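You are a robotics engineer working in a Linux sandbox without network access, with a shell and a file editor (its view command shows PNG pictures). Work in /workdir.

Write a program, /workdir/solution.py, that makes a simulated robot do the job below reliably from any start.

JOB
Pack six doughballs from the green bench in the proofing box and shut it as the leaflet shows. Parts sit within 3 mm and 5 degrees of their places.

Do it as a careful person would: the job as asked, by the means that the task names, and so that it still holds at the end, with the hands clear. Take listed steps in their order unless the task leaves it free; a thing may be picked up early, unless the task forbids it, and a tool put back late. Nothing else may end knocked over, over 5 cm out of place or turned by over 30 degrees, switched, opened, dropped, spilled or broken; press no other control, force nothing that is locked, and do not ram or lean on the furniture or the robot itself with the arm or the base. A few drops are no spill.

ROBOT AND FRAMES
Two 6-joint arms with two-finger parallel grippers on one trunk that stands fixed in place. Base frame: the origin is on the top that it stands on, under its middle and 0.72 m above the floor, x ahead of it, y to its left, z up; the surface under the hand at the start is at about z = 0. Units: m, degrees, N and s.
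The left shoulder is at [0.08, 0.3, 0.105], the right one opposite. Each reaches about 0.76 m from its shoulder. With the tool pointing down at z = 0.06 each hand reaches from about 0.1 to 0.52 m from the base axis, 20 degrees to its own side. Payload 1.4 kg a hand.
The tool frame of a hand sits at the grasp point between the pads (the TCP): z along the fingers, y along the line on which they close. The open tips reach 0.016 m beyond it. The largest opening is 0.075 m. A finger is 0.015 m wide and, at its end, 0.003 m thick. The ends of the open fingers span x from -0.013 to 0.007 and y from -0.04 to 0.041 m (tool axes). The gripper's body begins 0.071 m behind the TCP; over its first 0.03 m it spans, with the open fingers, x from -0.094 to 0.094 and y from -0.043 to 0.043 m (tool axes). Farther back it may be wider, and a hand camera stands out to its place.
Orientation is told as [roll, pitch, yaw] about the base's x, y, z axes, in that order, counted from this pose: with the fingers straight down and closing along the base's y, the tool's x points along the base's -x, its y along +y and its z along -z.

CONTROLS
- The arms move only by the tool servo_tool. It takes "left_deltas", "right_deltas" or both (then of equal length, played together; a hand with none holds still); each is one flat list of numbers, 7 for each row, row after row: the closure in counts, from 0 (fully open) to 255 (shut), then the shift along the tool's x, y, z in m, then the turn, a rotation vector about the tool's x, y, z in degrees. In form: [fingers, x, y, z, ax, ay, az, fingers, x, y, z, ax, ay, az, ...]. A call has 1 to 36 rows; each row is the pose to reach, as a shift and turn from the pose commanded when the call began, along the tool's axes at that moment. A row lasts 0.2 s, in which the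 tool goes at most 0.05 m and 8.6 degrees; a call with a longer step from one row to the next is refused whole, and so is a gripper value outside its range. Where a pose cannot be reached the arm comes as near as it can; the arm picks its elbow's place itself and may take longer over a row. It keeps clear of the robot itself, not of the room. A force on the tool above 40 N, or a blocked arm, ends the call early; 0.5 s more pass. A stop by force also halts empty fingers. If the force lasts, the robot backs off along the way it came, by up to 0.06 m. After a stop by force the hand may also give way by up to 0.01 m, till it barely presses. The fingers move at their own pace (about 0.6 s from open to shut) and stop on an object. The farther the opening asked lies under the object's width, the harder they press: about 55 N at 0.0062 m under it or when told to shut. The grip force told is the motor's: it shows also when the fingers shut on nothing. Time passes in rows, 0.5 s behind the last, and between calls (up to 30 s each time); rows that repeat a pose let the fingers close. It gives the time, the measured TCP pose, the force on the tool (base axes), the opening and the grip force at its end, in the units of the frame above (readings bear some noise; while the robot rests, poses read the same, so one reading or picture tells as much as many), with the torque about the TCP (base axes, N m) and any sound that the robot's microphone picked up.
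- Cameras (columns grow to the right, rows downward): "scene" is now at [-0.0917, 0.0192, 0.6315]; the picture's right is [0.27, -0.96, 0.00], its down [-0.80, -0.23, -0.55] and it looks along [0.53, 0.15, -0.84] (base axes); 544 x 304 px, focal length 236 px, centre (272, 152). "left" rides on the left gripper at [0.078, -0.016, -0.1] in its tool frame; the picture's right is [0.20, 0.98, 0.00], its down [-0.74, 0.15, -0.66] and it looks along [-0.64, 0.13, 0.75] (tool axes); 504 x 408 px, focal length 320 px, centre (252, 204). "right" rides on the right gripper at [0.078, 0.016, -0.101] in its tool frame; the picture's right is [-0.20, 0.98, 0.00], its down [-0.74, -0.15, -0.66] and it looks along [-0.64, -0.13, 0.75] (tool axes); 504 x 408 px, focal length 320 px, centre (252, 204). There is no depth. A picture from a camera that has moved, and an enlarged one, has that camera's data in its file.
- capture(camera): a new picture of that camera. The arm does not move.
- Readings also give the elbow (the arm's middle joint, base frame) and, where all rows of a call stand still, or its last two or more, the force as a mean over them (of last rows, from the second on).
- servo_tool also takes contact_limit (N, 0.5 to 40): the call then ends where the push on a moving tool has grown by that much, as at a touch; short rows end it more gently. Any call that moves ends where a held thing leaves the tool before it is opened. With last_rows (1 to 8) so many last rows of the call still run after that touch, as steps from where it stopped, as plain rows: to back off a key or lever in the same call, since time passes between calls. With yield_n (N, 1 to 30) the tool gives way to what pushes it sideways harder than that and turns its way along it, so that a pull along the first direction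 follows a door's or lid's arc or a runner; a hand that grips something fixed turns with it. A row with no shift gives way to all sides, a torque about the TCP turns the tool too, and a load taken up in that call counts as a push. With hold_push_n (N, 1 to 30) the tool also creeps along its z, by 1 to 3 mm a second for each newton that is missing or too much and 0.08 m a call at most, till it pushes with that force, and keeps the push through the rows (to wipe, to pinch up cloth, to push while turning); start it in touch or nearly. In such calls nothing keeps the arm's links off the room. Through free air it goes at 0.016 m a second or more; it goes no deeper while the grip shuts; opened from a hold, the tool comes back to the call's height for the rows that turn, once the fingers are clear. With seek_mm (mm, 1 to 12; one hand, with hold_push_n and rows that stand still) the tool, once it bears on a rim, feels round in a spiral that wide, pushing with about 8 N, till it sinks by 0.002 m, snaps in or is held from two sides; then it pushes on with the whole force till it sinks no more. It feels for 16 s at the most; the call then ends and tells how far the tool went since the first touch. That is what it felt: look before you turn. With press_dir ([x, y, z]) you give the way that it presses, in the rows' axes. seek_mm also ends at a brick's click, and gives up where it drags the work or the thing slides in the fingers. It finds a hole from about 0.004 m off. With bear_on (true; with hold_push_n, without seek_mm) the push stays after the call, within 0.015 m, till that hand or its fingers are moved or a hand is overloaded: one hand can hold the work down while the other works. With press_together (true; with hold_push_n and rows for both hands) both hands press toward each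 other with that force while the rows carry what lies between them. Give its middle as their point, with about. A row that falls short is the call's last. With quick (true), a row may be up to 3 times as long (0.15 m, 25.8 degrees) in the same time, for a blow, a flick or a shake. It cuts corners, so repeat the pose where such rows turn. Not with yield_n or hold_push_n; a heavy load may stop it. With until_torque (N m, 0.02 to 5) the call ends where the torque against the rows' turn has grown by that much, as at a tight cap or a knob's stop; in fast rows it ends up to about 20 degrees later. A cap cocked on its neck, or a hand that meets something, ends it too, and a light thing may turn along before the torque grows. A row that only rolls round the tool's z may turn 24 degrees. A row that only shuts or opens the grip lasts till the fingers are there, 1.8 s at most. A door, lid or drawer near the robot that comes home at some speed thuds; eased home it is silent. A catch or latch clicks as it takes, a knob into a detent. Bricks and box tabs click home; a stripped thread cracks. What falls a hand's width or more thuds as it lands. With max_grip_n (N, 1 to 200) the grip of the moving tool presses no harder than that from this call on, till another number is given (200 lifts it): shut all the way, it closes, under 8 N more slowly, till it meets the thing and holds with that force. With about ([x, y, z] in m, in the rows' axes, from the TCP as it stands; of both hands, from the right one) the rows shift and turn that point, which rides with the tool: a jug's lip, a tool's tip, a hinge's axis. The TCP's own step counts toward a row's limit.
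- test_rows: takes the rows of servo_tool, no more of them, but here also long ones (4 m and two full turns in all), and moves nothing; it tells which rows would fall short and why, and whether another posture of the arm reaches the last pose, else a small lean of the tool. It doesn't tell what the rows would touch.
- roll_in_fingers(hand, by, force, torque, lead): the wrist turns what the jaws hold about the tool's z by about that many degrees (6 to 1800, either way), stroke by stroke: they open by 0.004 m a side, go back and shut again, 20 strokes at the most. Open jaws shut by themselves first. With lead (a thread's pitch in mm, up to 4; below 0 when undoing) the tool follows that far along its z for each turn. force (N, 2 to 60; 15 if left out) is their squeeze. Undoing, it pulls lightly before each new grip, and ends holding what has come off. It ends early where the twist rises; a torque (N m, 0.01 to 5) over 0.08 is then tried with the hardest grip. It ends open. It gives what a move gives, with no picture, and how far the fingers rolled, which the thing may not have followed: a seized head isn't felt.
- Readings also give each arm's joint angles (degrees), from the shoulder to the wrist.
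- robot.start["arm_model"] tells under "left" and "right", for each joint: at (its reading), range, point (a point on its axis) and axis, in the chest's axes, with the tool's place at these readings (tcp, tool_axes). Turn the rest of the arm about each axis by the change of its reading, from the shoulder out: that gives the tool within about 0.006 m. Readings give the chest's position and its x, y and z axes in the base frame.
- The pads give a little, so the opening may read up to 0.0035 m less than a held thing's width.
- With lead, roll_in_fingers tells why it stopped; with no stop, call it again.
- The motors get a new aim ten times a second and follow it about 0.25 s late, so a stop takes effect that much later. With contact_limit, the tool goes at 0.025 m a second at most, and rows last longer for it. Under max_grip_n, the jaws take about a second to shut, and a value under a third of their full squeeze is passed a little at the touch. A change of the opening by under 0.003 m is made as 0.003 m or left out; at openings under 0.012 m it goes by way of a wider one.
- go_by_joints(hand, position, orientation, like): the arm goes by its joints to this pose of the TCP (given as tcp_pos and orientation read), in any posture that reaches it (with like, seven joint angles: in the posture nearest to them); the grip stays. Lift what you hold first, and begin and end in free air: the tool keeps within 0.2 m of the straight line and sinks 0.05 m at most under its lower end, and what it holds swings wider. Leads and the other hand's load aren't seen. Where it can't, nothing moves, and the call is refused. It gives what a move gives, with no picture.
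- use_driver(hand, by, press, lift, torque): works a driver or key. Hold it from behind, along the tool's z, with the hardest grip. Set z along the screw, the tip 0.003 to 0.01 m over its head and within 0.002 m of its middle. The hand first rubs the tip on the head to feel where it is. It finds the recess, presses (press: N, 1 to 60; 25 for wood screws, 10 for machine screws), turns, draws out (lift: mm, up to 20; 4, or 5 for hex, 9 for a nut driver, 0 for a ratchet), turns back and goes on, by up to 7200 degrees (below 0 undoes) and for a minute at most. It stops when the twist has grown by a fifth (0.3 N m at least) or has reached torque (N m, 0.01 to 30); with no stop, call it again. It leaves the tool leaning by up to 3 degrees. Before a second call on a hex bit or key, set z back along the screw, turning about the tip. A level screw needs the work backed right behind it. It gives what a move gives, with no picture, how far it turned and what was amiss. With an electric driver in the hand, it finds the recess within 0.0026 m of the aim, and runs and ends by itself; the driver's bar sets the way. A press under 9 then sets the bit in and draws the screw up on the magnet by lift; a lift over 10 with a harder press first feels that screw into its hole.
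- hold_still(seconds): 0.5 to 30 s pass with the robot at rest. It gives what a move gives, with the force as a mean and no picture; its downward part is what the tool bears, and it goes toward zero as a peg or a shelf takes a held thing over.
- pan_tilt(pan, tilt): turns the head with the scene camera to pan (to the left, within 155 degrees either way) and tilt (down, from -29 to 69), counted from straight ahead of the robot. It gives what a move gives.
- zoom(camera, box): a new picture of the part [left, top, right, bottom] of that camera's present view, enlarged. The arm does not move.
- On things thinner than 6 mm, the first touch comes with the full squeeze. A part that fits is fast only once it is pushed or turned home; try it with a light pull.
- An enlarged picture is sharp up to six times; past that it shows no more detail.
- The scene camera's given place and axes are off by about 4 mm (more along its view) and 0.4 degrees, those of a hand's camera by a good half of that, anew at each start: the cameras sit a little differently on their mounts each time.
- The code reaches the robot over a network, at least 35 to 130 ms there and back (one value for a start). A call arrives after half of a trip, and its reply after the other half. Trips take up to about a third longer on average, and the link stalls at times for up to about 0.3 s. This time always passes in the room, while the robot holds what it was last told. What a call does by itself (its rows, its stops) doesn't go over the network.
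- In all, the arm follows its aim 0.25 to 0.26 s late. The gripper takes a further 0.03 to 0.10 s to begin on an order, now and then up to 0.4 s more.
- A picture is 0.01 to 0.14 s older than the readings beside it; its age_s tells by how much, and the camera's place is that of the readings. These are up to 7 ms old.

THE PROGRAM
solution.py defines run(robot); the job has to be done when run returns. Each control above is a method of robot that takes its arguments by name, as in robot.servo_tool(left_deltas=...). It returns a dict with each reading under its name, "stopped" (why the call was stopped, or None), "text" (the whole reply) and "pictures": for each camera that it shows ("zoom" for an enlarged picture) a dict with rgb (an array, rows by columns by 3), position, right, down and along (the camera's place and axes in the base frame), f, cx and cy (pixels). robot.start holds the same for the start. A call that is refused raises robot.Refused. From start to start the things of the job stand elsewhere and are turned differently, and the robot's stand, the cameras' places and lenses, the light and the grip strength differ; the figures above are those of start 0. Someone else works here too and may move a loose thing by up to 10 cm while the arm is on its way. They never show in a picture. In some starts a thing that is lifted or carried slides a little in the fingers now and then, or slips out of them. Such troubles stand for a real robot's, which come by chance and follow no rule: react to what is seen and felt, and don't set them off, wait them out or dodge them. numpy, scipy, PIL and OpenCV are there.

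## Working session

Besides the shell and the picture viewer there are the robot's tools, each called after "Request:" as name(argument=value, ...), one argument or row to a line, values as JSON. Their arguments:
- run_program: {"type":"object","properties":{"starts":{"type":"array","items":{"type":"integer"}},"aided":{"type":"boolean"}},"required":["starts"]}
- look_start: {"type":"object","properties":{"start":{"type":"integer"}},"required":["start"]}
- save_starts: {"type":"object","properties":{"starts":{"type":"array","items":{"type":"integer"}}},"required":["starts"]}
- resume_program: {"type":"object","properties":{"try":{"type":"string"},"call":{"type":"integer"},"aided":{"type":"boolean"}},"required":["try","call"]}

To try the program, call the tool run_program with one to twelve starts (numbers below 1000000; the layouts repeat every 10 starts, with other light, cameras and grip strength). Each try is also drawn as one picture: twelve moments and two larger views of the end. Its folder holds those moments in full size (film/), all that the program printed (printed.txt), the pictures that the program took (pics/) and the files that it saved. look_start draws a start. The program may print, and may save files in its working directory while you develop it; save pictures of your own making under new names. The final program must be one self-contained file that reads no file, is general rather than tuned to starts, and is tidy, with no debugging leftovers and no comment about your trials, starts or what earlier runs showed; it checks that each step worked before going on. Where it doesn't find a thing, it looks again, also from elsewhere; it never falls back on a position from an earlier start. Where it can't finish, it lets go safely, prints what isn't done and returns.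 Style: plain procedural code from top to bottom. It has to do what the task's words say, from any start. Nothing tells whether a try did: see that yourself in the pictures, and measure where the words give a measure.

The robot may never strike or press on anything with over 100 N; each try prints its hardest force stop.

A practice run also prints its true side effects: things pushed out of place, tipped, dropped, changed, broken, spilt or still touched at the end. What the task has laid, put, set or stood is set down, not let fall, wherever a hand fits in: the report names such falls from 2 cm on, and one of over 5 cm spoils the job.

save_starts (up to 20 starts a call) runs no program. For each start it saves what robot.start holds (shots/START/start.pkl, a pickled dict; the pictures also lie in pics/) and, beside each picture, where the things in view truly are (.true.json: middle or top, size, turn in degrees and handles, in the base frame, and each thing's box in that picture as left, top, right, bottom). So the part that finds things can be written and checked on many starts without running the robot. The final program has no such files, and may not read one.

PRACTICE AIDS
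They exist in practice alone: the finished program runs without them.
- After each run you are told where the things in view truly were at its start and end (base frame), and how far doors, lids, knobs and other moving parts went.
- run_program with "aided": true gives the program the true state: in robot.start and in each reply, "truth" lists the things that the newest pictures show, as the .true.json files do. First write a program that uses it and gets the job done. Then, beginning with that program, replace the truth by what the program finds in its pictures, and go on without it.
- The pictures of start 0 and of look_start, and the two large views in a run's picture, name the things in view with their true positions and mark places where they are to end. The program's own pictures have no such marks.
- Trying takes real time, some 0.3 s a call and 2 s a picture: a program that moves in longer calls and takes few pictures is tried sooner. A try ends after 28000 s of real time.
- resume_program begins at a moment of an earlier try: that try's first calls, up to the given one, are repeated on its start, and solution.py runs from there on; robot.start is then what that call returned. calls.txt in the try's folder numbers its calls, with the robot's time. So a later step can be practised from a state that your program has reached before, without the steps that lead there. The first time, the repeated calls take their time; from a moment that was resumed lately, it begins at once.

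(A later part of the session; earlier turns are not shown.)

```bash
cd /workdir && cat src/b_see.py
```

```text
# ---------------------------------------------------------------- pictures

def start_filter():
    arm = np.r_[np.radians([1, 1.5, 2, 2.5, 2, 2]), [0.004] * 3, np.radians([1, 2, 2])] ** 2
    S["state"], S["doubt"] = np.zeros(54), np.zeros((54, 54))
    S["doubt"][SLOT["scene"], SLOT["scene"]] = spread([0.003, 0.003, 0.005], 0.4)
    for hand in HANDS:
        S["state"][SLOT[hand + " arm"]][9:] = np.radians([1, 4, 5])
        S["doubt"][SLOT[hand], SLOT[hand]] = spread(0.0022, 0.25)
        S["doubt"][SLOT[hand + " arm"], SLOT[hand + " arm"]] = np.diag(arm)


def pose_of(thing, state=None):
    numbers = (S["state"] if state is None else state)[SLOT[thing]]
    return frame(numbers[:3], numbers[3:])


def suppose(thing, pose, doubt):
    """Forget where the box or the lid was and take it to be about here."""
    slot = SLOT[thing]
    S["state"][slot] = np.r_[pose[:3, 3], turn_of(pose)]
    S["doubt"][slot, :] = S["doubt"][:, slot] = 0
    S["doubt"][slot, slot] = doubt


def as_shot(camera, picture):
    """A picture with the posture of the arms at its time."""
    told = frame(picture["position"])
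    axes = np.array([picture["right"], picture["down"], picture["along"]]).T
    told[:3, :3] = Rotation.from_matrix(axes).as_matrix()
    if camera in HANDS:
        told = inverse(chain(camera, S[camera]["angles"])[0]) @ told
    shot = dict(camera=camera, told=told, f=picture["f"], centre=(picture["cx"], picture["cy"]),
                rgb=cv2.GaussianBlur(np.asarray(picture["rgb"], np.float32), (0, 0), 0.7),
                arms={hand: (S[hand]["angles"], S[hand]["width"]) for hand in HANDS})
    S["last " + camera] = shot
    return shot


def camera_pose(shot, state=None):
    camera = shot["camera"]
    pose = shot["told"] @ pose_of(camera, state)
    return true_chain(camera, shot["arms"][camera][0], state)[0] @ pose if camera in HANDS else pose


def project(shot, points, camera=None):
    local = carry(inverse(camera_pose(shot) if camera is None else camera), points)
    return shot["f"] * local[..., :2] / np.maximum(local[..., 2:], 0.005) + shot["centre"]


def sample(image, pixels, outside=0.0):
    pixels = np.clip(pixels, -9, 9999).astype(np.float32) - 0.5
    return cv2.remap(image, pixels[..., 0], pixels[..., 1], cv2.INTER_LINEAR,
                     borderMode=cv2.BORDER_CONSTANT, borderValue=outside)


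def look(camera, at=None, margin=0.02):
    """Take a picture; with points to look at, an enlarged one that just holds them."""
    if at is not None:
        whole = dict(S["whole " + camera], arms={hand: (S[hand]["angles"], 0) for hand in HANDS})
        size = np.array(whole["rgb"].shape[1::-1])
        pixels = np.clip(project(whole, at), 0, size)
        pad = whole["f"] * margin / np.linalg.norm(np.mean(at, 0) - camera_pose(whole)[:3, 3])
        half = size / 2 * np.clip(((np.ptp(pixels, axis=0) + 2 * pad) / size).max(), 1 / 6, 1)
        middle = np.clip((pixels.min(0) + pixels.max(0)) / 2, half, size - half)
        box = [int(round(x)) for x in (*(middle - half), *(middle + half))]
        if half[0] < 0.45 * size[0]:
            return as_shot(camera, S["robot"].zoom(camera=camera, box=box)["pictures"]["zoom"])
    shot = as_shot(camera, S["robot"].capture(camera=camera)["pictures"][camera])
    S["whole " + camera] = shot
    return shot


def free_view(shot, hidden=(), margin=0.003):
    """1 where the picture shows the bench and what is on it; 0 on the arms and the hidden hulls."""
    mask, camera = np.ones(shot["rgb"].shape[:2], np.uint8), camera_pose(shot)
    hulls = [(hull, margin) for hull in hidden]
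    for hand, (angles, width) in shot["arms"].items():
        if shot["camera"] in ("scene", hand):
            tool, points, _ = true_chain(hand, angles)
            pad = 0.0007 if shot["camera"] == hand else 0.012
            hulls += [(carry(tool, part), pad) for part in gripper_parts(width)]
        if shot["camera"] == "scene":
            hulls += [(points[i:i + 2], 0.05) for i in range(3)]
            hulls.append((np.vstack([points[3], carry(tool, [(-0.044, 0, -0.09)])]), 0.048))
            stalk = np.vstack([camera_block(hand), (-0.02, 0, -0.13)])
            hulls.append((carry(tool, stalk), 0.006))
    for points, pad in hulls:
        depth = np.maximum(carry(inverse(camera), points)[:, 2], 0.03).mean()
        outline = np.clip(project(shot, points, camera) - 0.5, -3000, 3000).round().astype(np.int32)
        outline = cv2.convexHull(outline)
        cv2.fillConvexPoly(mask, outline, 0)
        cv2.polylines(mask, [outline], True, 0, int(2 * pad * shot["f"] / depth) + 2)
    return mask.astype(np.float32)


def colours(shot):
    """Masks of the colours that matter, after taking out the camera's cast by the bench's green."""
    rgb = shot["rgb"] + 4
    red, blue = np.log(rgb[..., 0] / rgb[..., 1]), np.log(rgb[..., 2] / rgb[..., 1])
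    bench = (np.abs(red + 0.25) < 0.14) & (np.abs(blue + 0.12) < 0.14) & (rgb[..., 1] > 70)
    key = "cast " + shot["camera"]
    if bench.mean() > 0.1 and shot["f"] == S["whole " + shot["camera"]]["f"]:
        S[key] = np.median(red[bench]) + 0.235, np.median(blue[bench]) + 0.135
    red, blue = red - S.get(key, (0, 0))[0], blue - S.get(key, (0, 0))[1]
    light = rgb[..., 1]
    return dict(
        blue=(blue - red > 0.19) & (blue > 0.07),
        white=(np.abs(red) < 0.08) & (np.abs(blue) < 0.09) & (light > 130),
        dough=(red > 0.005) & (red < 0.17) & (red - blue > 0.09) & (blue > -0.36) & (light > 115),
        peg=(red > 0.27) & (red < 0.68) & (blue < -0.45) & (rgb[..., 0] > 110),
        bung=(red > 0.62) & (blue > -0.25) & (rgb[..., 0] > 80))


def plan_view(shot, mask, height, free, cell):
    """A mask laid on a level plane: 1 where it is set, -1 where not, 0 where it can't be seen."""
    grid = np.stack(np.meshgrid(np.arange(-0.05, 0.7, cell), np.arange(-0.6, 0.85, cell), [height],
                                indexing="ij"), -1)[:, :, 0]
    return sample((2 * mask.astype(np.float32) - 1) * free, project(shot, grid)), grid


def peaks(score, least, radius, most):
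    """Cells of the highest scores that lie at least radius cells apart."""
    score, found = score.copy(), []
    while len(found) < most and score.max() > least:
        row, column = np.unravel_index(score.argmax(), score.shape)
        found.append((row, column))
        cv2.circle(score, (int(column), int(row)), int(radius), -9.0, -1)
    return found


def spots(shot, colour, height, radius, free, least=0.4):
    """Places at this height where a patch of the colour, about this wide, shows."""
    view, grid = plan_view(shot, colours(shot)[colour], height, free, radius / 5)
    rings = np.hypot(*np.mgrid[-10:11, -10:11])
    disc, around = (rings <= 4.5).astype(np.float32), (rings >= 8) & (rings <= 10)
    score = cv2.filter2D(view, -1, disc / disc.sum())
    score = np.where(score > least, score - 0.5 * cv2.filter2D(
        np.maximum(view, 0), -1, np.float32(around / around.sum())), -1).astype(np.float32)
    return [grid[cell] for cell in peaks(score, 0.1, 10, 14)]


def rectangles(view, grid, cell):
    """Likely level poses of a shape the size of the box in a plan view."""
    reach = int(0.215 / cell)
    x, y = np.mgrid[-reach:reach + 1, -reach:reach + 1] * cell
    yaws, scores = np.arange(-88, 90, 4), []
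    for yaw in np.radians(yaws):
        beyond = np.maximum(np.abs(x * np.cos(yaw) + y * np.sin(yaw)) - HALF_X,
                            np.abs(y * np.cos(yaw) - x * np.sin(yaw)) - HALF_Y)
        inside, border = beyond < 0, (beyond > 0) & (beyond < 0.025)
        edge = inside & (beyond > -0.025)
        kernel = inside / inside.sum() + edge / edge.sum() - border / border.sum()
        scores.append(cv2.filter2D(view, -1, np.float32(kernel), borderType=cv2.BORDER_CONSTANT))
    scores = np.array(scores)
    return [level(grid[at], yaws[scores[:, at[0], at[1]].argmax()])
            for at in peaks(scores.max(0), 0.9, 0.05 / cell, 3)]


# ---------------------------------------------------------------- shapes as edges
# An edge point is 12 numbers: its place, the way along the edge, the way out, and a colour mix.

def line(start, end, out, mix, gap=0.004):
    start, end = np.array(start, float), np.array(end, float)
    length = np.linalg.norm(end - start)
    shares = np.linspace(0.1, 0.9, 6) if length < 6 * gap else \
        np.linspace(0.003 / length, 1 - 0.003 / length, int(length / gap))
    rest = np.r_[(end - start) / length, out, mix]
    return np.hstack([start + shares[:, None] * (end - start), np.tile(rest, (len(shares), 1))])


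def circle(radius, height, count=32):
    angles = np.arange(count) * 2 * np.pi / count
    return np.stack([radius * np.cos(angles), radius * np.sin(angles), np.full(count, height)], 1)


def hole(middle, radius, eye, mix, whole=False):
    """A hole's rim; unless whole, only its near half, behind which it is dark."""
    ways = circle(1, 0)
    edges = np.hstack([middle + radius * ways, np.cross((0, 0, 1), ways), -ways,
                       np.tile(mix, (len(ways), 1))])
    return edges if whole else edges[ways @ (eye - middle) > 0]


def seen_from(eye, points):
    """The points on the picture plane of a camera at the eye that looks at the origin."""
    along = -eye / np.linalg.norm(eye)
    across = np.linalg.svd(along[None])[2][1:]
    return np.float32(1000 * (points - eye) @ across.T / ((points - eye) @ along)[:, None])


def silhouette(points, eye, mix, count, beside=None):
    """The outline of a convex body, without what overlaps the convex body beside it."""
    flat = seen_from(eye, points)
    order = cv2.convexHull(flat, returnPoints=False).ravel()
    order = np.r_[order, order[0]]
    run = np.r_[0, np.cumsum(np.linalg.norm(np.diff(flat[order], axis=0), axis=1))]
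    marks = (np.arange(count) + 0.5) * run[-1] / count
    places = np.stack([np.interp(marks, run, axis) for axis in points[order].T], 1)
    ways = np.diff(points[order], axis=0)[np.searchsorted(run, marks) - 1]
    edges = np.hstack([places, ways / np.linalg.norm(ways, axis=1)[:, None],
                       places - points.mean(0), np.tile(mix, (count, 1))])
    if beside is None:
        return edges
    other = cv2.convexHull(seen_from(eye, beside))
    return edges[[cv2.pointPolygonTest(other, (float(u), float(v)), True) < -3
                  for u, v in seen_from(eye, places)]]


def top_outline(height, mix):
    """The outline that box and lid share: a rectangle with two tabs."""
    edges = []
    for s in (-1, 1):
        edges += [line((-HALF_X, s * HALF_Y, height), (HALF_X, s * HALF_Y, height), (0, s, 0), mix),
                  line((s * TAB_X, -TAB_Y, height), (s * TAB_X, TAB_Y, height), (s, 0, 0), mix,
                       0.002)]
        for k in (-1, 1):
            corner = (s * HALF_X, k * TAB_Y, height)
            edges += [line(corner, (s * HALF_X, k * HALF_Y, height), (s, 0, 0), mix),
                      line(corner, (s * TAB_X, k * TAB_Y, height), (0, k, 0), mix, 0.002)]
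    return edges


def rounded(half_x, half_y, radius, heights):
    """Points on a cuboid with round upright edges."""
    ring = circle(radius, 0, 16) + 1e-9
    ring += np.sign(ring) * (half_x - radius, half_y - radius, 0)
    return np.vstack([ring + (0, 0, height) for height in heights])


def box_edges(eye):
    edges, x, y = top_outline(RIM, BLUE), HALF_X - WALL, HALF_Y - WALL
    for s in (-1, 1):
        edges += [line((-x, s * y, RIM), (x, s * y, RIM), (0, -s, 0), BLUE),
                  line((s * x, -y, RIM), (s * x, y, RIM), (-s, 0, 0), BLUE),
                  hole(np.array([s * HOLE_X, 0, RIM]), 0.0052, eye, BLUE, whole=True)]
    walls = silhouette(rounded(HALF_X, HALF_Y, 0.003, (0.0015, RIM)), eye, BLUISH, 300)
    return np.vstack(edges + [walls[walls[:, 2] < RIM - 0.003]])


def lid_edges(eye):
    x, y, z = HANDLE
    handle = np.vstack([rounded(x, y, 0.002, (0, z - 0.002)), rounded(x - 0.002, y - 0.002, 0, [z])])
    handle = silhouette(handle, eye, NOT_RED, 60)
    edges = top_outline(0, WHITE) + [handle[handle[:, 2] > 0.002], hole(VENT, VENT_RADIUS, eye, WHITE)]
    return np.vstack(edges + [hole(np.array([s * HOLE_X, 0, 0]), 0.006, eye, WHITE) for s in (-1, 1)])


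def ball_points():
    return BALL * np.vstack([circle(np.cos(a), np.sin(a)) for a in np.linspace(-1.5, 1.5, 21)])


def ball_edges(eye):
    """The outline of an ellipsoid: that of the unit sphere, stretched."""
    scaled = eye / BALL
    span = scaled @ scaled
    across = np.linalg.svd(scaled[None])[2][1:]
    ways = circle(1, 0, 60)[:, :2]
    places = BALL * (scaled / span + np.sqrt(1 - 1 / span) * ways @ across)
    return np.hstack([places, 30 * BALL * ((ways[:, ::-1] * (-1, 1)) @ across), places,
                      np.tile(CREAM, (len(ways), 1))])


def plug_bodies(kind):
    radius, height, shank, length = PLUGS[kind]
    return (np.vstack([circle(radius, 0), circle(radius, height - 0.0015),
                       circle(radius - 0.0015, height)]),
            np.vstack([circle(shank, 0), circle(shank, 0.0015 - length),
                       circle(shank - 0.001, -length)]))


def plug_edges(kind, with_shank):
    """The edges of a peg or the bung, as a function of the eye."""
    head, shank = plug_bodies(kind)

    def edges(eye):
        if not with_shank:
            return silhouette(head, eye, REDDISH, 70)
        return np.vstack([silhouette(head, eye, REDDISH, 70, shank),
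                          silhouette(shank, eye, REDDISH, 60, head)])
    return edges


def finger_edges(width):
    edges = []
    for s in (-1, 1):
        corners = FINGER * (1, s, 1) + (0, s * width / 2, 0)
        outs = [(0, s, 0), (0, s, 0), (0, 0, 1), (0, -s, 0), (0, -s, 0)]
        edges += [line(a, b, out, NOT_GREEN, 0.0025)
                  for a, b, out in zip(corners, corners[1:], outs)]
    return np.vstack(edges)


# ---------------------------------------------------------------- fitting shapes to pictures

def find_edges(shot, camera, pose, edges, free, reach):
    """For each edge point in free view, the place nearby where the picture has its edge."""
    pixels = project(shot, carry(pose, edges[:, :3]), camera)
    along, out = (project(shot, carry(pose, edges[:, :3] + 1e-4 * edges[:, i:i + 3]), camera) - pixels
                  for i in (3, 6))
    along /= np.linalg.norm(along, axis=1)[:, None] + 1e-12
    normal = along[:, ::-1] * (1, -1)
    normal *= np.sign((normal * out).sum(1))[:, None]
    offsets = np.arange(-reach - 2, reach + 2.1, 0.5)
    lines = pixels[:, None] + offsets[:, None] * normal[:, None]
    profile = sum(sample(shot["rgb"], lines + k * along[:, None]) for k in (-1.5, 0, 1.5)) / 3
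    profile = (profile * edges[:, None, 9:]).sum(2)
    clear = sum(sample(free, lines + k * along[:, None]) for k in (-1.5, 1.5)) > 1.99
    fall = (profile[:, :-4] - profile[:, 4:]) / 2 * (clear[:, :-4] & clear[:, 4:])
    offsets, rows = offsets[2:-2], np.arange(len(edges))
    best = (fall * np.exp(-0.5 * (offsets / reach) ** 2))[:, 1:-1].argmax(1) + 1
    before, peak, after = (fall[rows, best + k] for k in (-1, 0, 1))
    between = np.clip(0.5 * (before - after) / np.minimum(before - 2 * peak + after, -1e-6), -1, 1)
    found = pixels + (offsets[best] + 0.5 * between)[:, None] * normal
    middle = clear.shape[1] // 2
    keep = clear[:, middle - 3:middle + 4].all(1)
    return edges[keep, :3], found[keep], normal[keep], np.clip((peak[keep] - 1) / 4, 0, 1)


def fit(shot, shape, guess, doubt, free, search, slack=1.0):
    """Fit a shape's edges to a picture, looking about search metres round the guess.

    Gives the pose, its step from the guess and its covariance, how many edge points were found
    within slack pixels, and their share of those in view.
    """
    camera, step, prior = camera_pose(shot), np.zeros(6), np.linalg.inv(doubt)
    reach = np.clip(search * shot["f"] / distance(camera, guess), 3, 45)
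    result = dict(pose=guess, step=step, doubt=doubt, count=0, share=0.0)
    for reach in np.geomspace(reach, 2.5 * slack, 7).repeat([2, 1, 1, 1, 1, 1, 1]):
        pose = nudged(guess, step)
        edges = shape(carry(inverse(pose), camera[:3, 3]))
        points, found, normal, weight = find_edges(shot, camera, pose, edges, free, np.ceil(reach))
        if len(points) < 10:
            return dict(result, count=0, share=0.0)
        for scale in np.maximum(reach / np.array([1, 2, 3, 4]), 0.6 * slack):
            pose = nudged(guess, step)
            world = carry(pose, points)
            local = carry(inverse(camera), world)
            miss = ((project(shot, world, camera) - found) * normal).sum(1)
            slope = np.c_[normal, -(normal * local[:, :2]).sum(1) / local[:, 2]]
            slope = (slope * shot["f"] / local[:, 2:]) @ camera[:3, :3].T
            slope = np.c_[slope, np.cross(world - pose[:3, 3], slope)]
            trust = weight / (1 + (miss / scale) ** 2) ** 2 / (1.6 * scale) ** 2
            sureness = slope.T @ (trust[:, None] * slope) + prior
            step = step - np.linalg.solve(sureness, slope.T @ (trust * miss) + prior @ step)
        good = (np.abs(miss) < 1.2 * slack) & (weight > 0.15)
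        result = dict(pose=nudged(guess, step), step=step, doubt=np.linalg.inv(sureness),
                      count=int(good.sum()), share=float(good.mean()))
    return result


def measure(shot, pose_in, shape, free, search, share=0.55, count=60):
    """Fit a shape whose pose follows from the filter's state, and let the filter learn from it."""
    state, doubt, camera = S["state"], S["doubt"].copy(), shot["camera"]
    if camera in HANDS:
        play = np.arange(54)[SLOT[camera + " arm"]][:9]
        doubt[play, play] += np.r_[np.radians([0.1] * 6), [0.0004] * 3] ** 2
    else:
        doubt[SLOT[camera], SLOT[camera]] += spread(0.0002, 0.01)
    eye, guess = camera_pose(shot), pose_in(state)
    slope = np.stack([step_between(guess, eye @ inverse(camera_pose(shot, other)) @ pose_in(other))
                      for other in state + 1e-5 * np.eye(54)], 1) / 1e-5
    expected = slope @ doubt @ slope.T + spread(0.0002, 0.08)
    result = fit(shot, shape, guess, expected, free, search)
    surprise = result["step"] @ np.linalg.solve(expected, result["step"])
    if result["share"] < share or result["count"] < count or surprise > 45:
        return False
    gain = doubt @ slope.T @ np.linalg.inv(expected)
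    S["state"] = state + gain @ result["step"]
    S["doubt"] = doubt - gain @ (expected - result["doubt"]) @ gain.T
    return True


def measure_fingers(shot):
    """Learn from the fingers in its picture how a hand camera sits on its mount."""
    hand = shot["camera"]
    angles, width = shot["arms"][hand]
    return measure(shot, lambda state: true_chain(hand, angles, state)[0],
                   lambda eye: finger_edges(width), np.ones(shot["rgb"].shape[:2], np.float32),
                   0.005, share=0.8, count=50)


def measure_thing(shot, thing, hidden=(), search=0.01, **least):
    return measure(shot, lambda state: pose_of(thing, state),
                   box_edges if thing == "box" else lid_edges, free_view(shot, hidden), search,
                   **least)


def outline_of(thing, heights):
    return carry(pose_of(thing), rounded(TAB_X, HALF_Y, 0.03, heights))


# ---------------------------------------------------------------- finding things

def search_box(shot, hidden=()):
    """Look for the box all over a picture from the head."""
    free, masks = free_view(shot, hidden), colours(shot)
    free = free * ~masks["dough"]
    top, grid = plan_view(shot, masks["blue"], RIM, free, 0.005)
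    foot, _ = plan_view(shot, masks["blue"], 0, free, 0.005)
    kept = S["state"].copy(), S["doubt"].copy()
    for pose in rectangles(np.minimum(top, foot), grid, 0.005):
        suppose("box", pose @ frame((0, 0, -RIM)), spread([0.015, 0.015, 0.0002], [0.03, 0.03, 4]))
        if measure_thing(shot, "box", hidden, 0.02):
            return True
    S["state"], S["doubt"] = kept
    return False


def find_box(hidden=()):
    """Make sure of the box's place with the head's camera. Tells how far it was from the last."""
    before = pose_of("box")
    S["doubt"][SLOT["box"], SLOT["box"]] += spread([0.0007, 0.0007, 0], [0, 0, 0.2])
    if not measure_thing(look("scene", outline_of("box", (0, RIM))), "box", hidden, 0.005):
        if not search_box(look("scene"), hidden):
            raise Trouble("the box is not to be seen")
        measure_thing(look("scene", outline_of("box", (0, RIM))), "box", hidden, 0.005)
    return np.abs(carry(before, [(0, HALF_Y, 0), (0, -HALF_Y, 0)])
                  - carry(pose_of("box"), [(0, HALF_Y, 0), (0, -HALF_Y, 0)])).max()


def in_box(pose):
    x, y, _ = carry(inverse(pose_of("box")), pose[:3, 3])
    return abs(x) < HALF_X and abs(y) < HALF_Y


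def box_hulls(shot):
    """The walls of the box that stand between the camera and what is in it."""
    box = pose_of("box")
    eye = carry(inverse(box), camera_pose(shot)[:3, 3])
    hulls = []
    for s in (-1, 1):
        if s * eye[0] > HALF_X:
            hulls.append([(s * HALF_X, y, z) for y in (-HALF_Y, HALF_Y) for z in (0, RIM)])
        if s * eye[1] > HALF_Y:
            hulls.append([(x, s * HALF_Y, z) for x in (-HALF_X, HALF_X) for z in (0, RIM)])
    return [carry(box, hull) for hull in hulls]


def fit_ball(shot, place, free, yaws=(0, 60, 120)):
    """The pose of the doughball that lies about here, or None."""
    pixel = distance(camera_pose(shot), frame(place)) / shot["f"]
    fits = [fit(shot, ball_edges, level(place, yaw), spread([0.015, 0.015, 0.002], [2, 2, 40]), free,
                0.015, max(0.7, 0.0008 / pixel)) for yaw in yaws]
    best = max(fits, key=lambda result: result["count"])
    if best["count"] < 22 or best["share"] < 0.6 or distance(best["pose"], frame(place)) > 0.03:
        return None
    return best["pose"]


def find_balls(shot, hidden=()):
    """The doughballs that a picture shows, on the bench and in the box."""
    free, balls = free_view(shot, hidden), []
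    inside = free_view(shot, list(hidden) + box_hulls(shot))
    for place in spots(shot, "dough", BALL_Z + 0.004, 0.03, free, 0.15):
        packed = in_box(frame(place))
        place = np.r_[place[:2], BALL_Z + FLOOR * packed]
        ball = fit_ball(shot, place, inside if packed else free)
        if ball is not None and all(distance(ball, other) > 0.04 for other in balls):
            balls.append(ball)
    return balls
```

```bash
cd /workdir && cat dev/dbg.py dev/t10.py dev/mont.py; cat shots/0/pics/*scene*.true.json | head -150; ls shots/0 shots/0/pics; ls runs
```

```text
# ======== development aids (not part of the final program)
import os, pickle, traceback, time as _time
_LOG = open('log.txt', 'w'); _SHOTS = []; _N = [0]
np.set_printoptions(precision=4, suppress=True, linewidth=220)
def log(*a):
    print('[%d %.1f]' % (_N[0], S.get('reply', {}).get('clock', 0)), *a, file=_LOG, flush=True)
def show(T):
    return 'None' if T is None else '(%.4f %.4f %.4f yaw %.1f tilt %.1f)' % (*T[:3, 3], yaw_of(T), tilt_of(T))
class _Spy:
    def __init__(s, r): s._r = r; s.start = r.start; s.Refused = r.Refused
    def __getattr__(s, name):
        f = getattr(s._r, name)
        def g(**kw):
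            _N[0] += 1
            r = f(**kw)
            for t in r.get('truth') or []:
                if 'centre' in t: S.setdefault('truth', {}).setdefault(t['name'], None)
            if r.get('truth'): S['last truth'] = r['truth']
            if name in ('capture', 'zoom'): return r
            h = 'right' if 'right_deltas' in kw else 'left'
            extra = {k: v for k, v in r.items() if k not in s.start and 'allow' not in k and k != 'truth'}
            opts = {k: v for k, v in kw.items() if 'deltas' not in k}
            log(' ', name, h, len(kw.get(h + '_deltas', [])) // 7, opts or '', r.get(h + '_tcp_pos'), r.get(h + '_orientation'), 'F', r.get(h + '_contact_force'), 'w', r.get(h + '_grip_width'), r.get(h + '_gripper_force'), r['stopped'] or '', extra or '')
            return r
        return g
_as_shot, _fit = as_shot, fit
def as_shot(camera, picture):
    shot = _as_shot(camera, picture)
    shot['n'] = _N[0]; shot['draw'] = np.array(picture['rgb']).copy(); shot['raw'] = np.array(picture['rgb'])
    _SHOTS.append(shot)
    shot['S'] = {k: (v.copy() if isinstance(v, (np.ndarray, dict)) else v) for k, v in S.items() if k in ('state', 'doubt', 'left', 'right') or k.startswith('cast')}
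    shot['truth'] = S.get('last truth')
    return shot
def fit(shot, shape, guess, doubt, free, search, slack=1.0):
    r = _fit(shot, shape, guess, doubt, free, search, slack)
    name = getattr(shape, '__name__', '?')
    if name != 'ball_edges':
        log('   fit', shot['camera'], 'f%d' % shot['f'], name, show(r['pose']), 'n', r['count'], 'share %.2f' % r['share'], 'step', np.round(r['step'] * np.r_[[1000] * 3, [57.3] * 3], 1), 'sd', np.round(np.sqrt(np.diag(r['doubt'])) * np.r_[[1000] * 3, [57.3] * 3], 1))
    if 'draw' in shot:
        cam = camera_pose(shot)
        e = shape(carry(inverse(r['pose']), cam[:3, 3])); px = project(shot, carry(r['pose'], e[:, :3]))
        vis = sample(free, px[None])[0] > 0.99
        for p in px[vis]:
            cv2.circle(shot['draw'], tuple(((p - 0.5) * 16).astype(int)), 10, (0, 255, 0) if r['share'] > 0.55 else (255, 0, 0), -1, cv2.LINE_AA, 4)
        if name in ('box_edges', 'lid_edges', 'edges'):
            cs, _ = cv2.findContours((free < 0.5).astype(np.uint8), cv2.RETR_LIST, cv2.CHAIN_APPROX_NONE)
            cv2.drawContours(shot['draw'], cs, -1, (255, 0, 255), 1)
    return r
def _trace(name):
    f = globals()[name]
    def g(*a, **k):
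        log('>', name, *[show(x) if isinstance(x, np.ndarray) and x.shape == (4, 4) else x for x in a if isinstance(x, (str, int, float)) or isinstance(x, np.ndarray) and x.size <= 16])
        t = _time.process_time()
        try:
            r = f(*a, **k)
        except Exception as e:
            log('<', name, 'RAISED', repr(e)); raise
        def sh(x):
            if isinstance(x, np.ndarray) and x.shape == (4, 4): return show(x)
            if isinstance(x, (list, tuple)): return '[' + ', '.join(sh(y) for y in x) + ']'
            if isinstance(x, dict): return '{' + ', '.join('%s: %s' % (k, sh(y)) for k, y in x.items()) + '}'
            return str(x)
        log('<', name, sh(r), '(cpu %.1f)' % (_time.process_time() - t))
        return r
    globals()[name] = g
for _n in TRACED:
    if _n in globals(): _trace(_n)
_run = run
def run(robot):
    try:
        _run(_Spy(robot))
    except Exception:
        log(traceback.format_exc()); print(traceback.format_exc()[-600:])
    finally:
        os.makedirs('ov', exist_ok=True)
        for s in _SHOTS:
            cv2.imwrite('ov/%03d_%s.jpg' % (s['n'], s['camera']), s['draw'][..., ::-1], [cv2.IMWRITE_JPEG_QUALITY, 92])
        pickle.dump([{k: v for k, v in s.items() if k not in ('rgb', 'draw')} for s in _SHOTS], open('shots.pkl', 'wb'))
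import sys,time,json,pickle
exec(open('src/a_core.py').read()+open('src/b_see.py').read())
np.set_printoptions(precision=3,suppress=True,linewidth=200)
for s in range(20):
    st=pickle.load(open(f'shots/{s}/start.pkl','rb'));S.clear()
    T=json.load(open(f'shots/{s}/pics/000_scene.true.json'))['things'];t={x['name']:x for x in T if 'centre' in x}
    t0=time.time()
    for h in HANDS: load_arm(st,h)
    start_filter();take_readings(st)
    for c in ('scene',)+HANDS: S['whole '+c]=as_shot(c,st['pictures'][c])
    ff=[measure_fingers(S['whole '+h]) for h in HANDS]
    ok=search_box(S['whole scene']);b=pose_of('box')
    ol=measure_thing(S['whole left'],'box',search=0.02)
    balls=find_balls(S['whole scene'])
    G=np.array([[x,y] for x in (.209,.307) for y in (.398,.511,.624)])
    print(s,ff,ok,ol,(b[:2,3]-t['proofing box']['centre'][:2])*1000,'%.1f'%(yaw_of(b)-90-t['proofing box']['yaw']),len(balls),[ (int(1000*np.linalg.norm(G-x[:2,3],axis=1).min()),int(yaw_of(x)%180)) for x in balls],
      [len(spots(S['whole scene'],k,0.04,0.011,free_view(S['whole scene']))) for k in ('peg','bung')],np.array(S['cast scene']),'%.1fs'%(time.time()-t0))
import sys
from PIL import Image, ImageDraw
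# usage: mont.py out cols scale files...
out, cols, sc = sys.argv[1], int(sys.argv[2]), float(sys.argv[3])
ims=[]
for f in sys.argv[4:]:
    im=Image.open(f).convert('RGB')
    im=im.resize((int(im.width*sc),int(im.height*sc)),Image.LANCZOS)
    ImageDraw.Draw(im).text((3,3),f.split('/')[-1],fill=(255,255,0))
    ims.append(im)
w=max(i.width for i in ims);h=max(i.height for i in ims)
rows=(len(ims)+cols-1)//cols
W=Image.new('RGB',(w*cols,h*rows))
for k,i in enumerate(ims): W.paste(i,((k%cols)*w,(k//cols)*h))
W.save(out)
{"time_s": 0.0, "things": [{"name": "doughball", "centre": [0.209, 0.512, 0.028], "corners": [[0.187, 0.48, 0.028], [0.231, 0.48, 0.029], [0.217, 0.551, 0.021], [0.188, 0.54, 0.03]], "top_z": 0.058, "box": [129, 135, 153, 157]}, {"name": "proofing box", "top": [0.41, 0.16, 0.004], "size": [0.294, 0.224], "yaw": -93.0}, {"name": "doughball", "centre": [0.307, 0.624, 0.028], "corners": [[0.301, 0.584, 0.021], [0.337, 0.608, 0.019], [0.313, 0.664, 0.02], [0.277, 0.639, 0.021]], "top_z": 0.058, "box": [117, 105, 143, 125]}, {"name": "doughball", "centre": [0.307, 0.398, 0.028], "corners": [[0.313, 0.358, 0.021], [0.338, 0.405, 0.029], [0.301, 0.438, 0.02], [0.276, 0.39, 0.028]], "top_z": 0.058, "box": [181, 119, 204, 140]}, {"name": "doughball", "centre": [0.209, 0.624, 0.028], "corners": [[0.22, 0.585, 0.021], [0.228, 0.654, 0.03], [0.185, 0.654, 0.027], [0.189, 0.591, 0.027]], "top_z": 0.057, "box": [97, 127, 126, 149]}, {"name": "doughball", "centre": [0.209, 0.399, 0.028], "corners": [[0.199, 0.36, 0.02], [0.24, 0.388, 0.027], [0.219, 0.438, 0.02], [0.179, 0.408, 0.028]], "top_z": 0.057, "box": [184, 146, 191, 162]}, {"name": "proofing box", "centre": [0.41, 0.16, 0.045], "size": [0.3, 0.298, 0.09], "yaw": -93.0, "tilt": 0, "foot_top_z": [0.0, 0.09], "box":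 [210, 76, 325, 165]}, {"name": "proofing box lid", "centre": [0.355, -0.183, 0.019], "size": [0.3, 0.298, 0.038], "yaw": -87.0, "tilt": 0, "foot_top_z": [0.0, 0.038], "box": [320, 123, 430, 210]}, {"name": "vent bung", "centre": [0.129, 0.093, 0.029], "size": [0.028, 0.028, 0.023], "yaw": 161.0, "tilt": 0, "foot_top_z": [0.017, 0.04], "box": [260, 197, 271, 209]}, {"name": "locking peg", "centre": [0.173, 0.215, 0.027], "size": [0.023, 0.023, 0.035], "yaw": 161.0, "tilt": 0, "foot_top_z": [0.009, 0.044], "box": [224, 173, 233, 183]}, {"name": "locking peg", "centre": [0.151, 0.154, 0.027], "size": [0.023, 0.023, 0.035], "yaw": 161.0, "tilt": 0, "foot_top_z": [0.009, 0.044], "box": [242, 185, 251, 195]}, {"name": "red towel", "centre": [0.299, -0.548, 0.022], "corners": [[0.342, -0.659, 0.014], [0.4, -0.512, 0.008], [0.185, -0.447, 0.006], [0.256, -0.653, 0.026]], "top_z": 0.06, "own_corners": [[0.256, -0.653, 0.026], [0.387, -0.613, 0.003], [0.309, -0.586, 0.06], [0.2, -0.44, 0.003]], "lies_open": 0.19, "box": [473, 178, 544, 251]}, {"name": "proofing leaflet", "centre": [0.564, 0.54, 0.133], "size": [0.42, 0.193, 0.265], "yaw": -90.0, "tilt": 0, "foot_top_z": [0.0, 0.265], "box": [116, 0, 239, 102]}, {"name": "peg block", "centre": [0.151, 0.154, 0.013], "size": [0.04, 0.19, 0.026], "yaw": 161.0, "tilt": 0, "foot_top_z": [0.0, 0.026], "box": [216, 169, 279, 219]}]}shots/0:
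pics
start.pkl

shots/0/pics:
000_left.json
000_left.png
000_left.true.json
000_right.json
000_right.png
000_right.true.json
000_scene.json
000_scene.png
000_scene.true.json
002_start1
003_start0
004_start0
005_start0
005_start1
005_start7
006_start1
007_start2
```

View /workdir/start0/pics/000_scene.png

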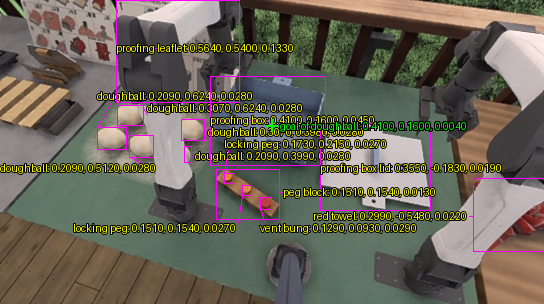

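```bash
cd /workdir && ls runs/*/ runs/*/pics | head -150; ls pics; cat solution.py | head -60
```

```text
runs/002_start1/:
pics

runs/002_start1/pics:
000_left.json
000_left.png
000_right.json
000_right.png
000_scene.json
000_scene.png

runs/003_start0/:
calls.txt
film
film.png
pics
printed.txt
solution.py

runs/003_start0/pics:
000_left.json
000_left.png
000_right.json
000_right.png
000_scene.json
000_scene.png
003_left.json
003_left.png
004_zoom.json
004_zoom.png
006_left.json
006_left.png
011_zoom.json
011_zoom.png

runs/004_start0/:
calls.txt
film
film.png
pics
printed.txt
solution.py

runs/004_start0/pics:
000_left.json
000_left.png
000_right.json
000_right.png
000_scene.json
000_scene.png
001_zoom.json
001_zoom.png
002_zoom.json
002_zoom.png
003_zoom.json
003_zoom.png
004_zoom.json
004_zoom.png
006_left.json
006_left.png
007_zoom.json
007_zoom.png
009_left.json
009_left.png
010_zoom.json
010_zoom.png
013_left.json
013_left.png
014_zoom.json
014_zoom.png
016_left.json
016_left.png
020_left.json
020_left.png
021_zoom.json
021_zoom.png
024_left.json
024_left.png
025_zoom.json
025_zoom.png
027_right.json
027_right.png
028_zoom.json
028_zoom.png
031_right.json
031_right.png
032_scene.json
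032_scene.png
033_zoom.json
033_zoom.png
034_zoom.json
034_zoom.png

runs/005_start0/:
calls.txt
film
film.png
log.pkl
pics
printed.txt
solution.py

runs/005_start0/pics:
000_left.json
000_left.png
000_right.json
000_right.png
000_scene.json
000_scene.png
001_left.json
001_left.png
002_right.json
002_right.png
004_left.json
004_left.png
006_left.json
006_left.png
008_left.json
008_left.png
011_left.json
011_left.png
013_left.json
013_left.png
015_left.json
015_left.png
018_left.json
018_left.png
020_left.json
020_left.png
022_left.json
022_left.png
024_left.json
024_left.png
027_left.json
027_left.png
029_left.json
029_left.png
031_left.json
031_left.png
033_left.json
033_left.png
036_left.json
036_left.png
038_left.json
038_left.png
041_scene.json
041_scene.png
042_zoom.json
042_zoom.png
043_zoom.json
a.png
all.png
import numpy as np, cv2, pickle, time
from scipy.spatial.transform import Rotation as Rot
R0 = np.diag([-1.0, 1.0, -1.0])
def rpy(r, p, y):
    return Rot.from_euler('xyz', [r, p, y], degrees=True).as_matrix() @ R0
def pose(st, hand):
    return np.array(st[hand + '_tcp_pos'], float), rpy(*st[hand + '_orientation'])
S = {}
def note(r):
    if 'left_tcp_pos' in r: S['last'] = r
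    return r
def rows_to(p0, R_0, p1, R_1, grip, step=0.04, turn=7.0):
    d = R_0.T @ (np.array(p1) - p0)
    w = np.degrees(Rot.from_matrix(R_0.T @ R_1).as_rotvec())
    n = int(max(1, np.ceil(np.linalg.norm(d) / step), np.ceil(np.linalg.norm(w) / turn)))
    out = []
    for i in range(1, n + 1):
        out += [grip] + list(d * i / n) + list(w * i / n)
    return [float(x) for x in out]
def move(robot, hand, p1, R_1, grip=0, step=0.04, **kw):
    p0, R_0 = pose(S['last'], hand)
    rows = rows_to(p0, R_0, p1, R_1, grip, step)
    r = note(robot.servo_tool(**{hand + '_deltas': rows}, **kw))
    print('MOVE', hand, np.round(p1, 4), '->', r[hand + '_tcp_pos'], r[hand + '_orientation'], r[hand + '_contact_force'], r[hand+'_grip_width'], r[hand+'_gripper_force'], r['stopped'], r['clock'], [(k, v) for k, v in r.items() if k not in robot.start and 'allow' not in k], file=open('log.txt', 'a'))
    return r
def proj(c, P):
    d = np.asarray(P, float) - c['position']
    z = d @ c['along']
    return np.stack([c['cx'] + c['f'] * (d @ c['right']) / z, c['cy'] + c['f'] * (d @ c['down']) / z], -1)
def zoom_at(robot, cam, c, P, k):
    h, w = c['rgb'].shape[:2]
    u, v = proj(c, P)
    u = np.clip(u, w / k / 2, w - w / k / 2); v = np.clip(v, h / k / 2, h - h / k / 2)
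    return robot.zoom(camera=cam, box=[int(u - w / k / 2), int(v - h / k / 2), int(u + w / k / 2), int(v + h / k / 2)])['pictures']['zoom']
LOG = []
def run(robot):
    st = note(robot.start)
    p, R = pose(st, 'left')
    def go(p1, R1, step=0.04, hold=0):
        nonlocal p, R
        rows = rows_to(p, R, p1, R1, 0, step)
        r = note(robot.servo_tool(left_deltas=rows + rows[-7:] * hold))
        p, R = np.array(p1, float), R1
        LOG.append(dict(p=p, R=R, st={k: v for k, v in r.items() if k != 'pictures'}))
    for base, o in (([0.53, 0.16, 0.15], (0, -30, -15)), ([0.28, 0.16, 0.15], (0, -20, -20))):
        go([0.4, 0.2, 0.16], rpy(0, -25, -15))
        go(base, rpy(*o))
        for ax in range(3):
            for s in (1, -1, -1, 1):
                for k in range(4):
                    go(p + 0.001 * s * np.eye(3)[ax], R)
        go(p + [0, 0, 0.02], R); go(p, R, hold=5); go(p - [0, 0, 0.01], R, 0.002); go(p - [0, 0, 0.01], R, 0.002);go(p - [0, 0, 0.01], R, 0.002)
    pickle.dump(dict(log=LOG, start={k: v for k, v in st.items()}), open('log.pkl', 'wb'))
```

```bash
cd /workdir && python3 dev/mont.py pics/a.png 3 1 shots/{0,1,2,3,4,5,6,7,8}/pics/000_scene.png && nproc && python3 -c "import cv2,scipy,numpy;print(cv2.__version__,scipy.__version__,numpy.__version__)"
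```

```text
2
4.12.0 1.16.1 2.3.5
```

View /workdir/pics/a.png

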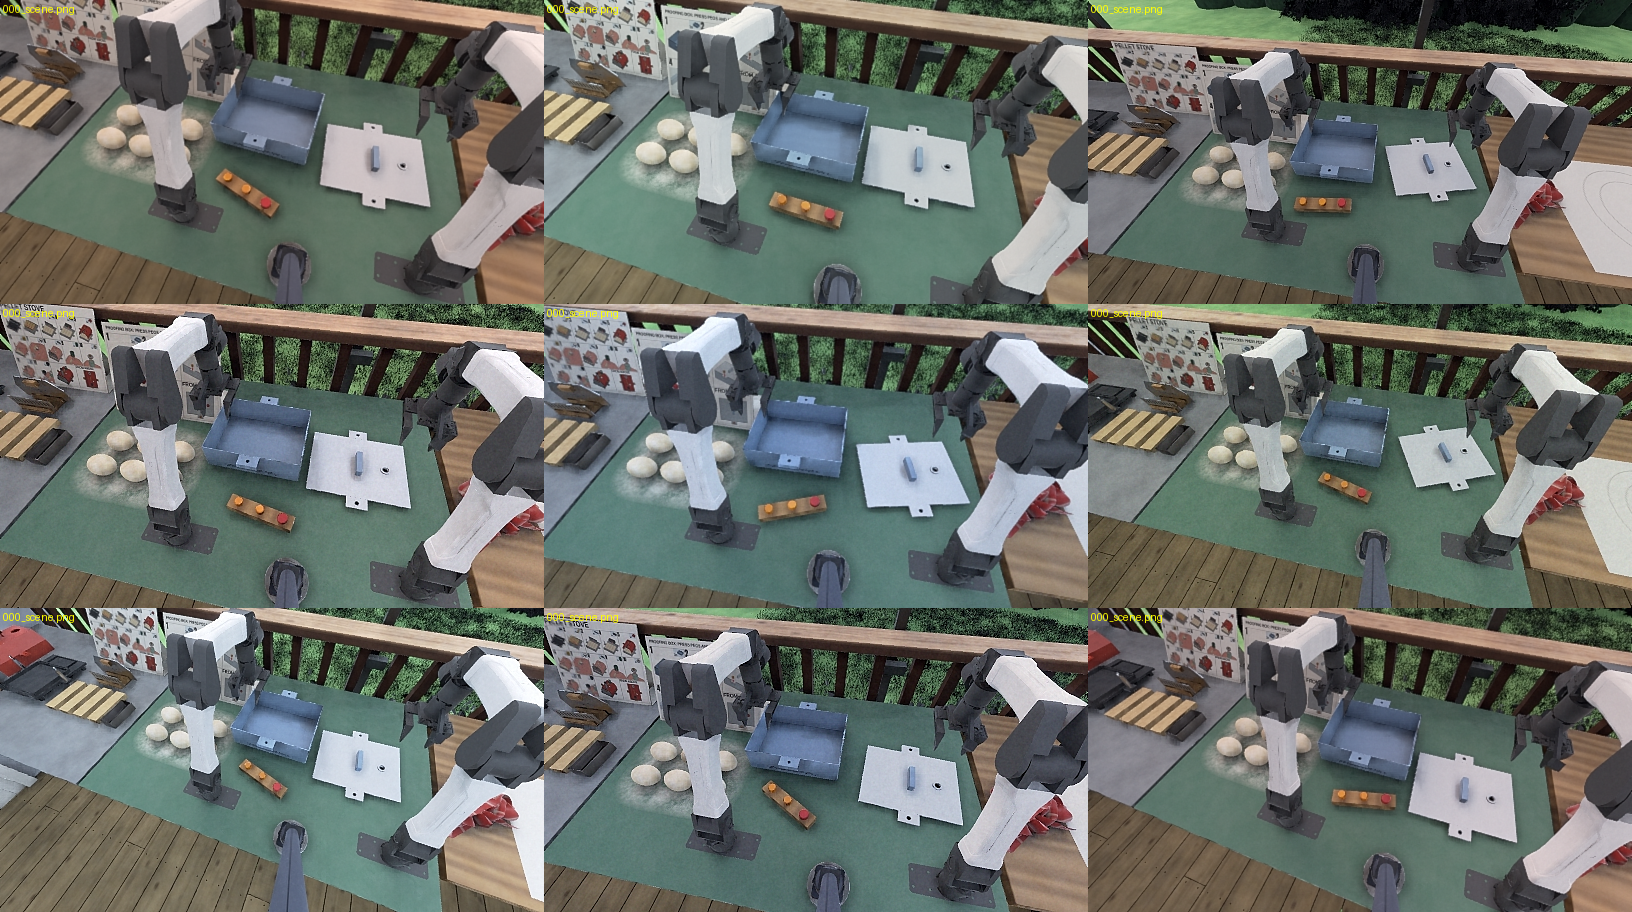

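```bash
cd /workdir && python3 dev/mont.py pics/a.png 4 0.85 runs/004_start0/pics/{001_zoom,002_zoom,003_zoom,004_zoom,006_left,009_left,013_left,016_left,020_left,024_left,027_right,031_right}.png
```

```text
(no output)
```

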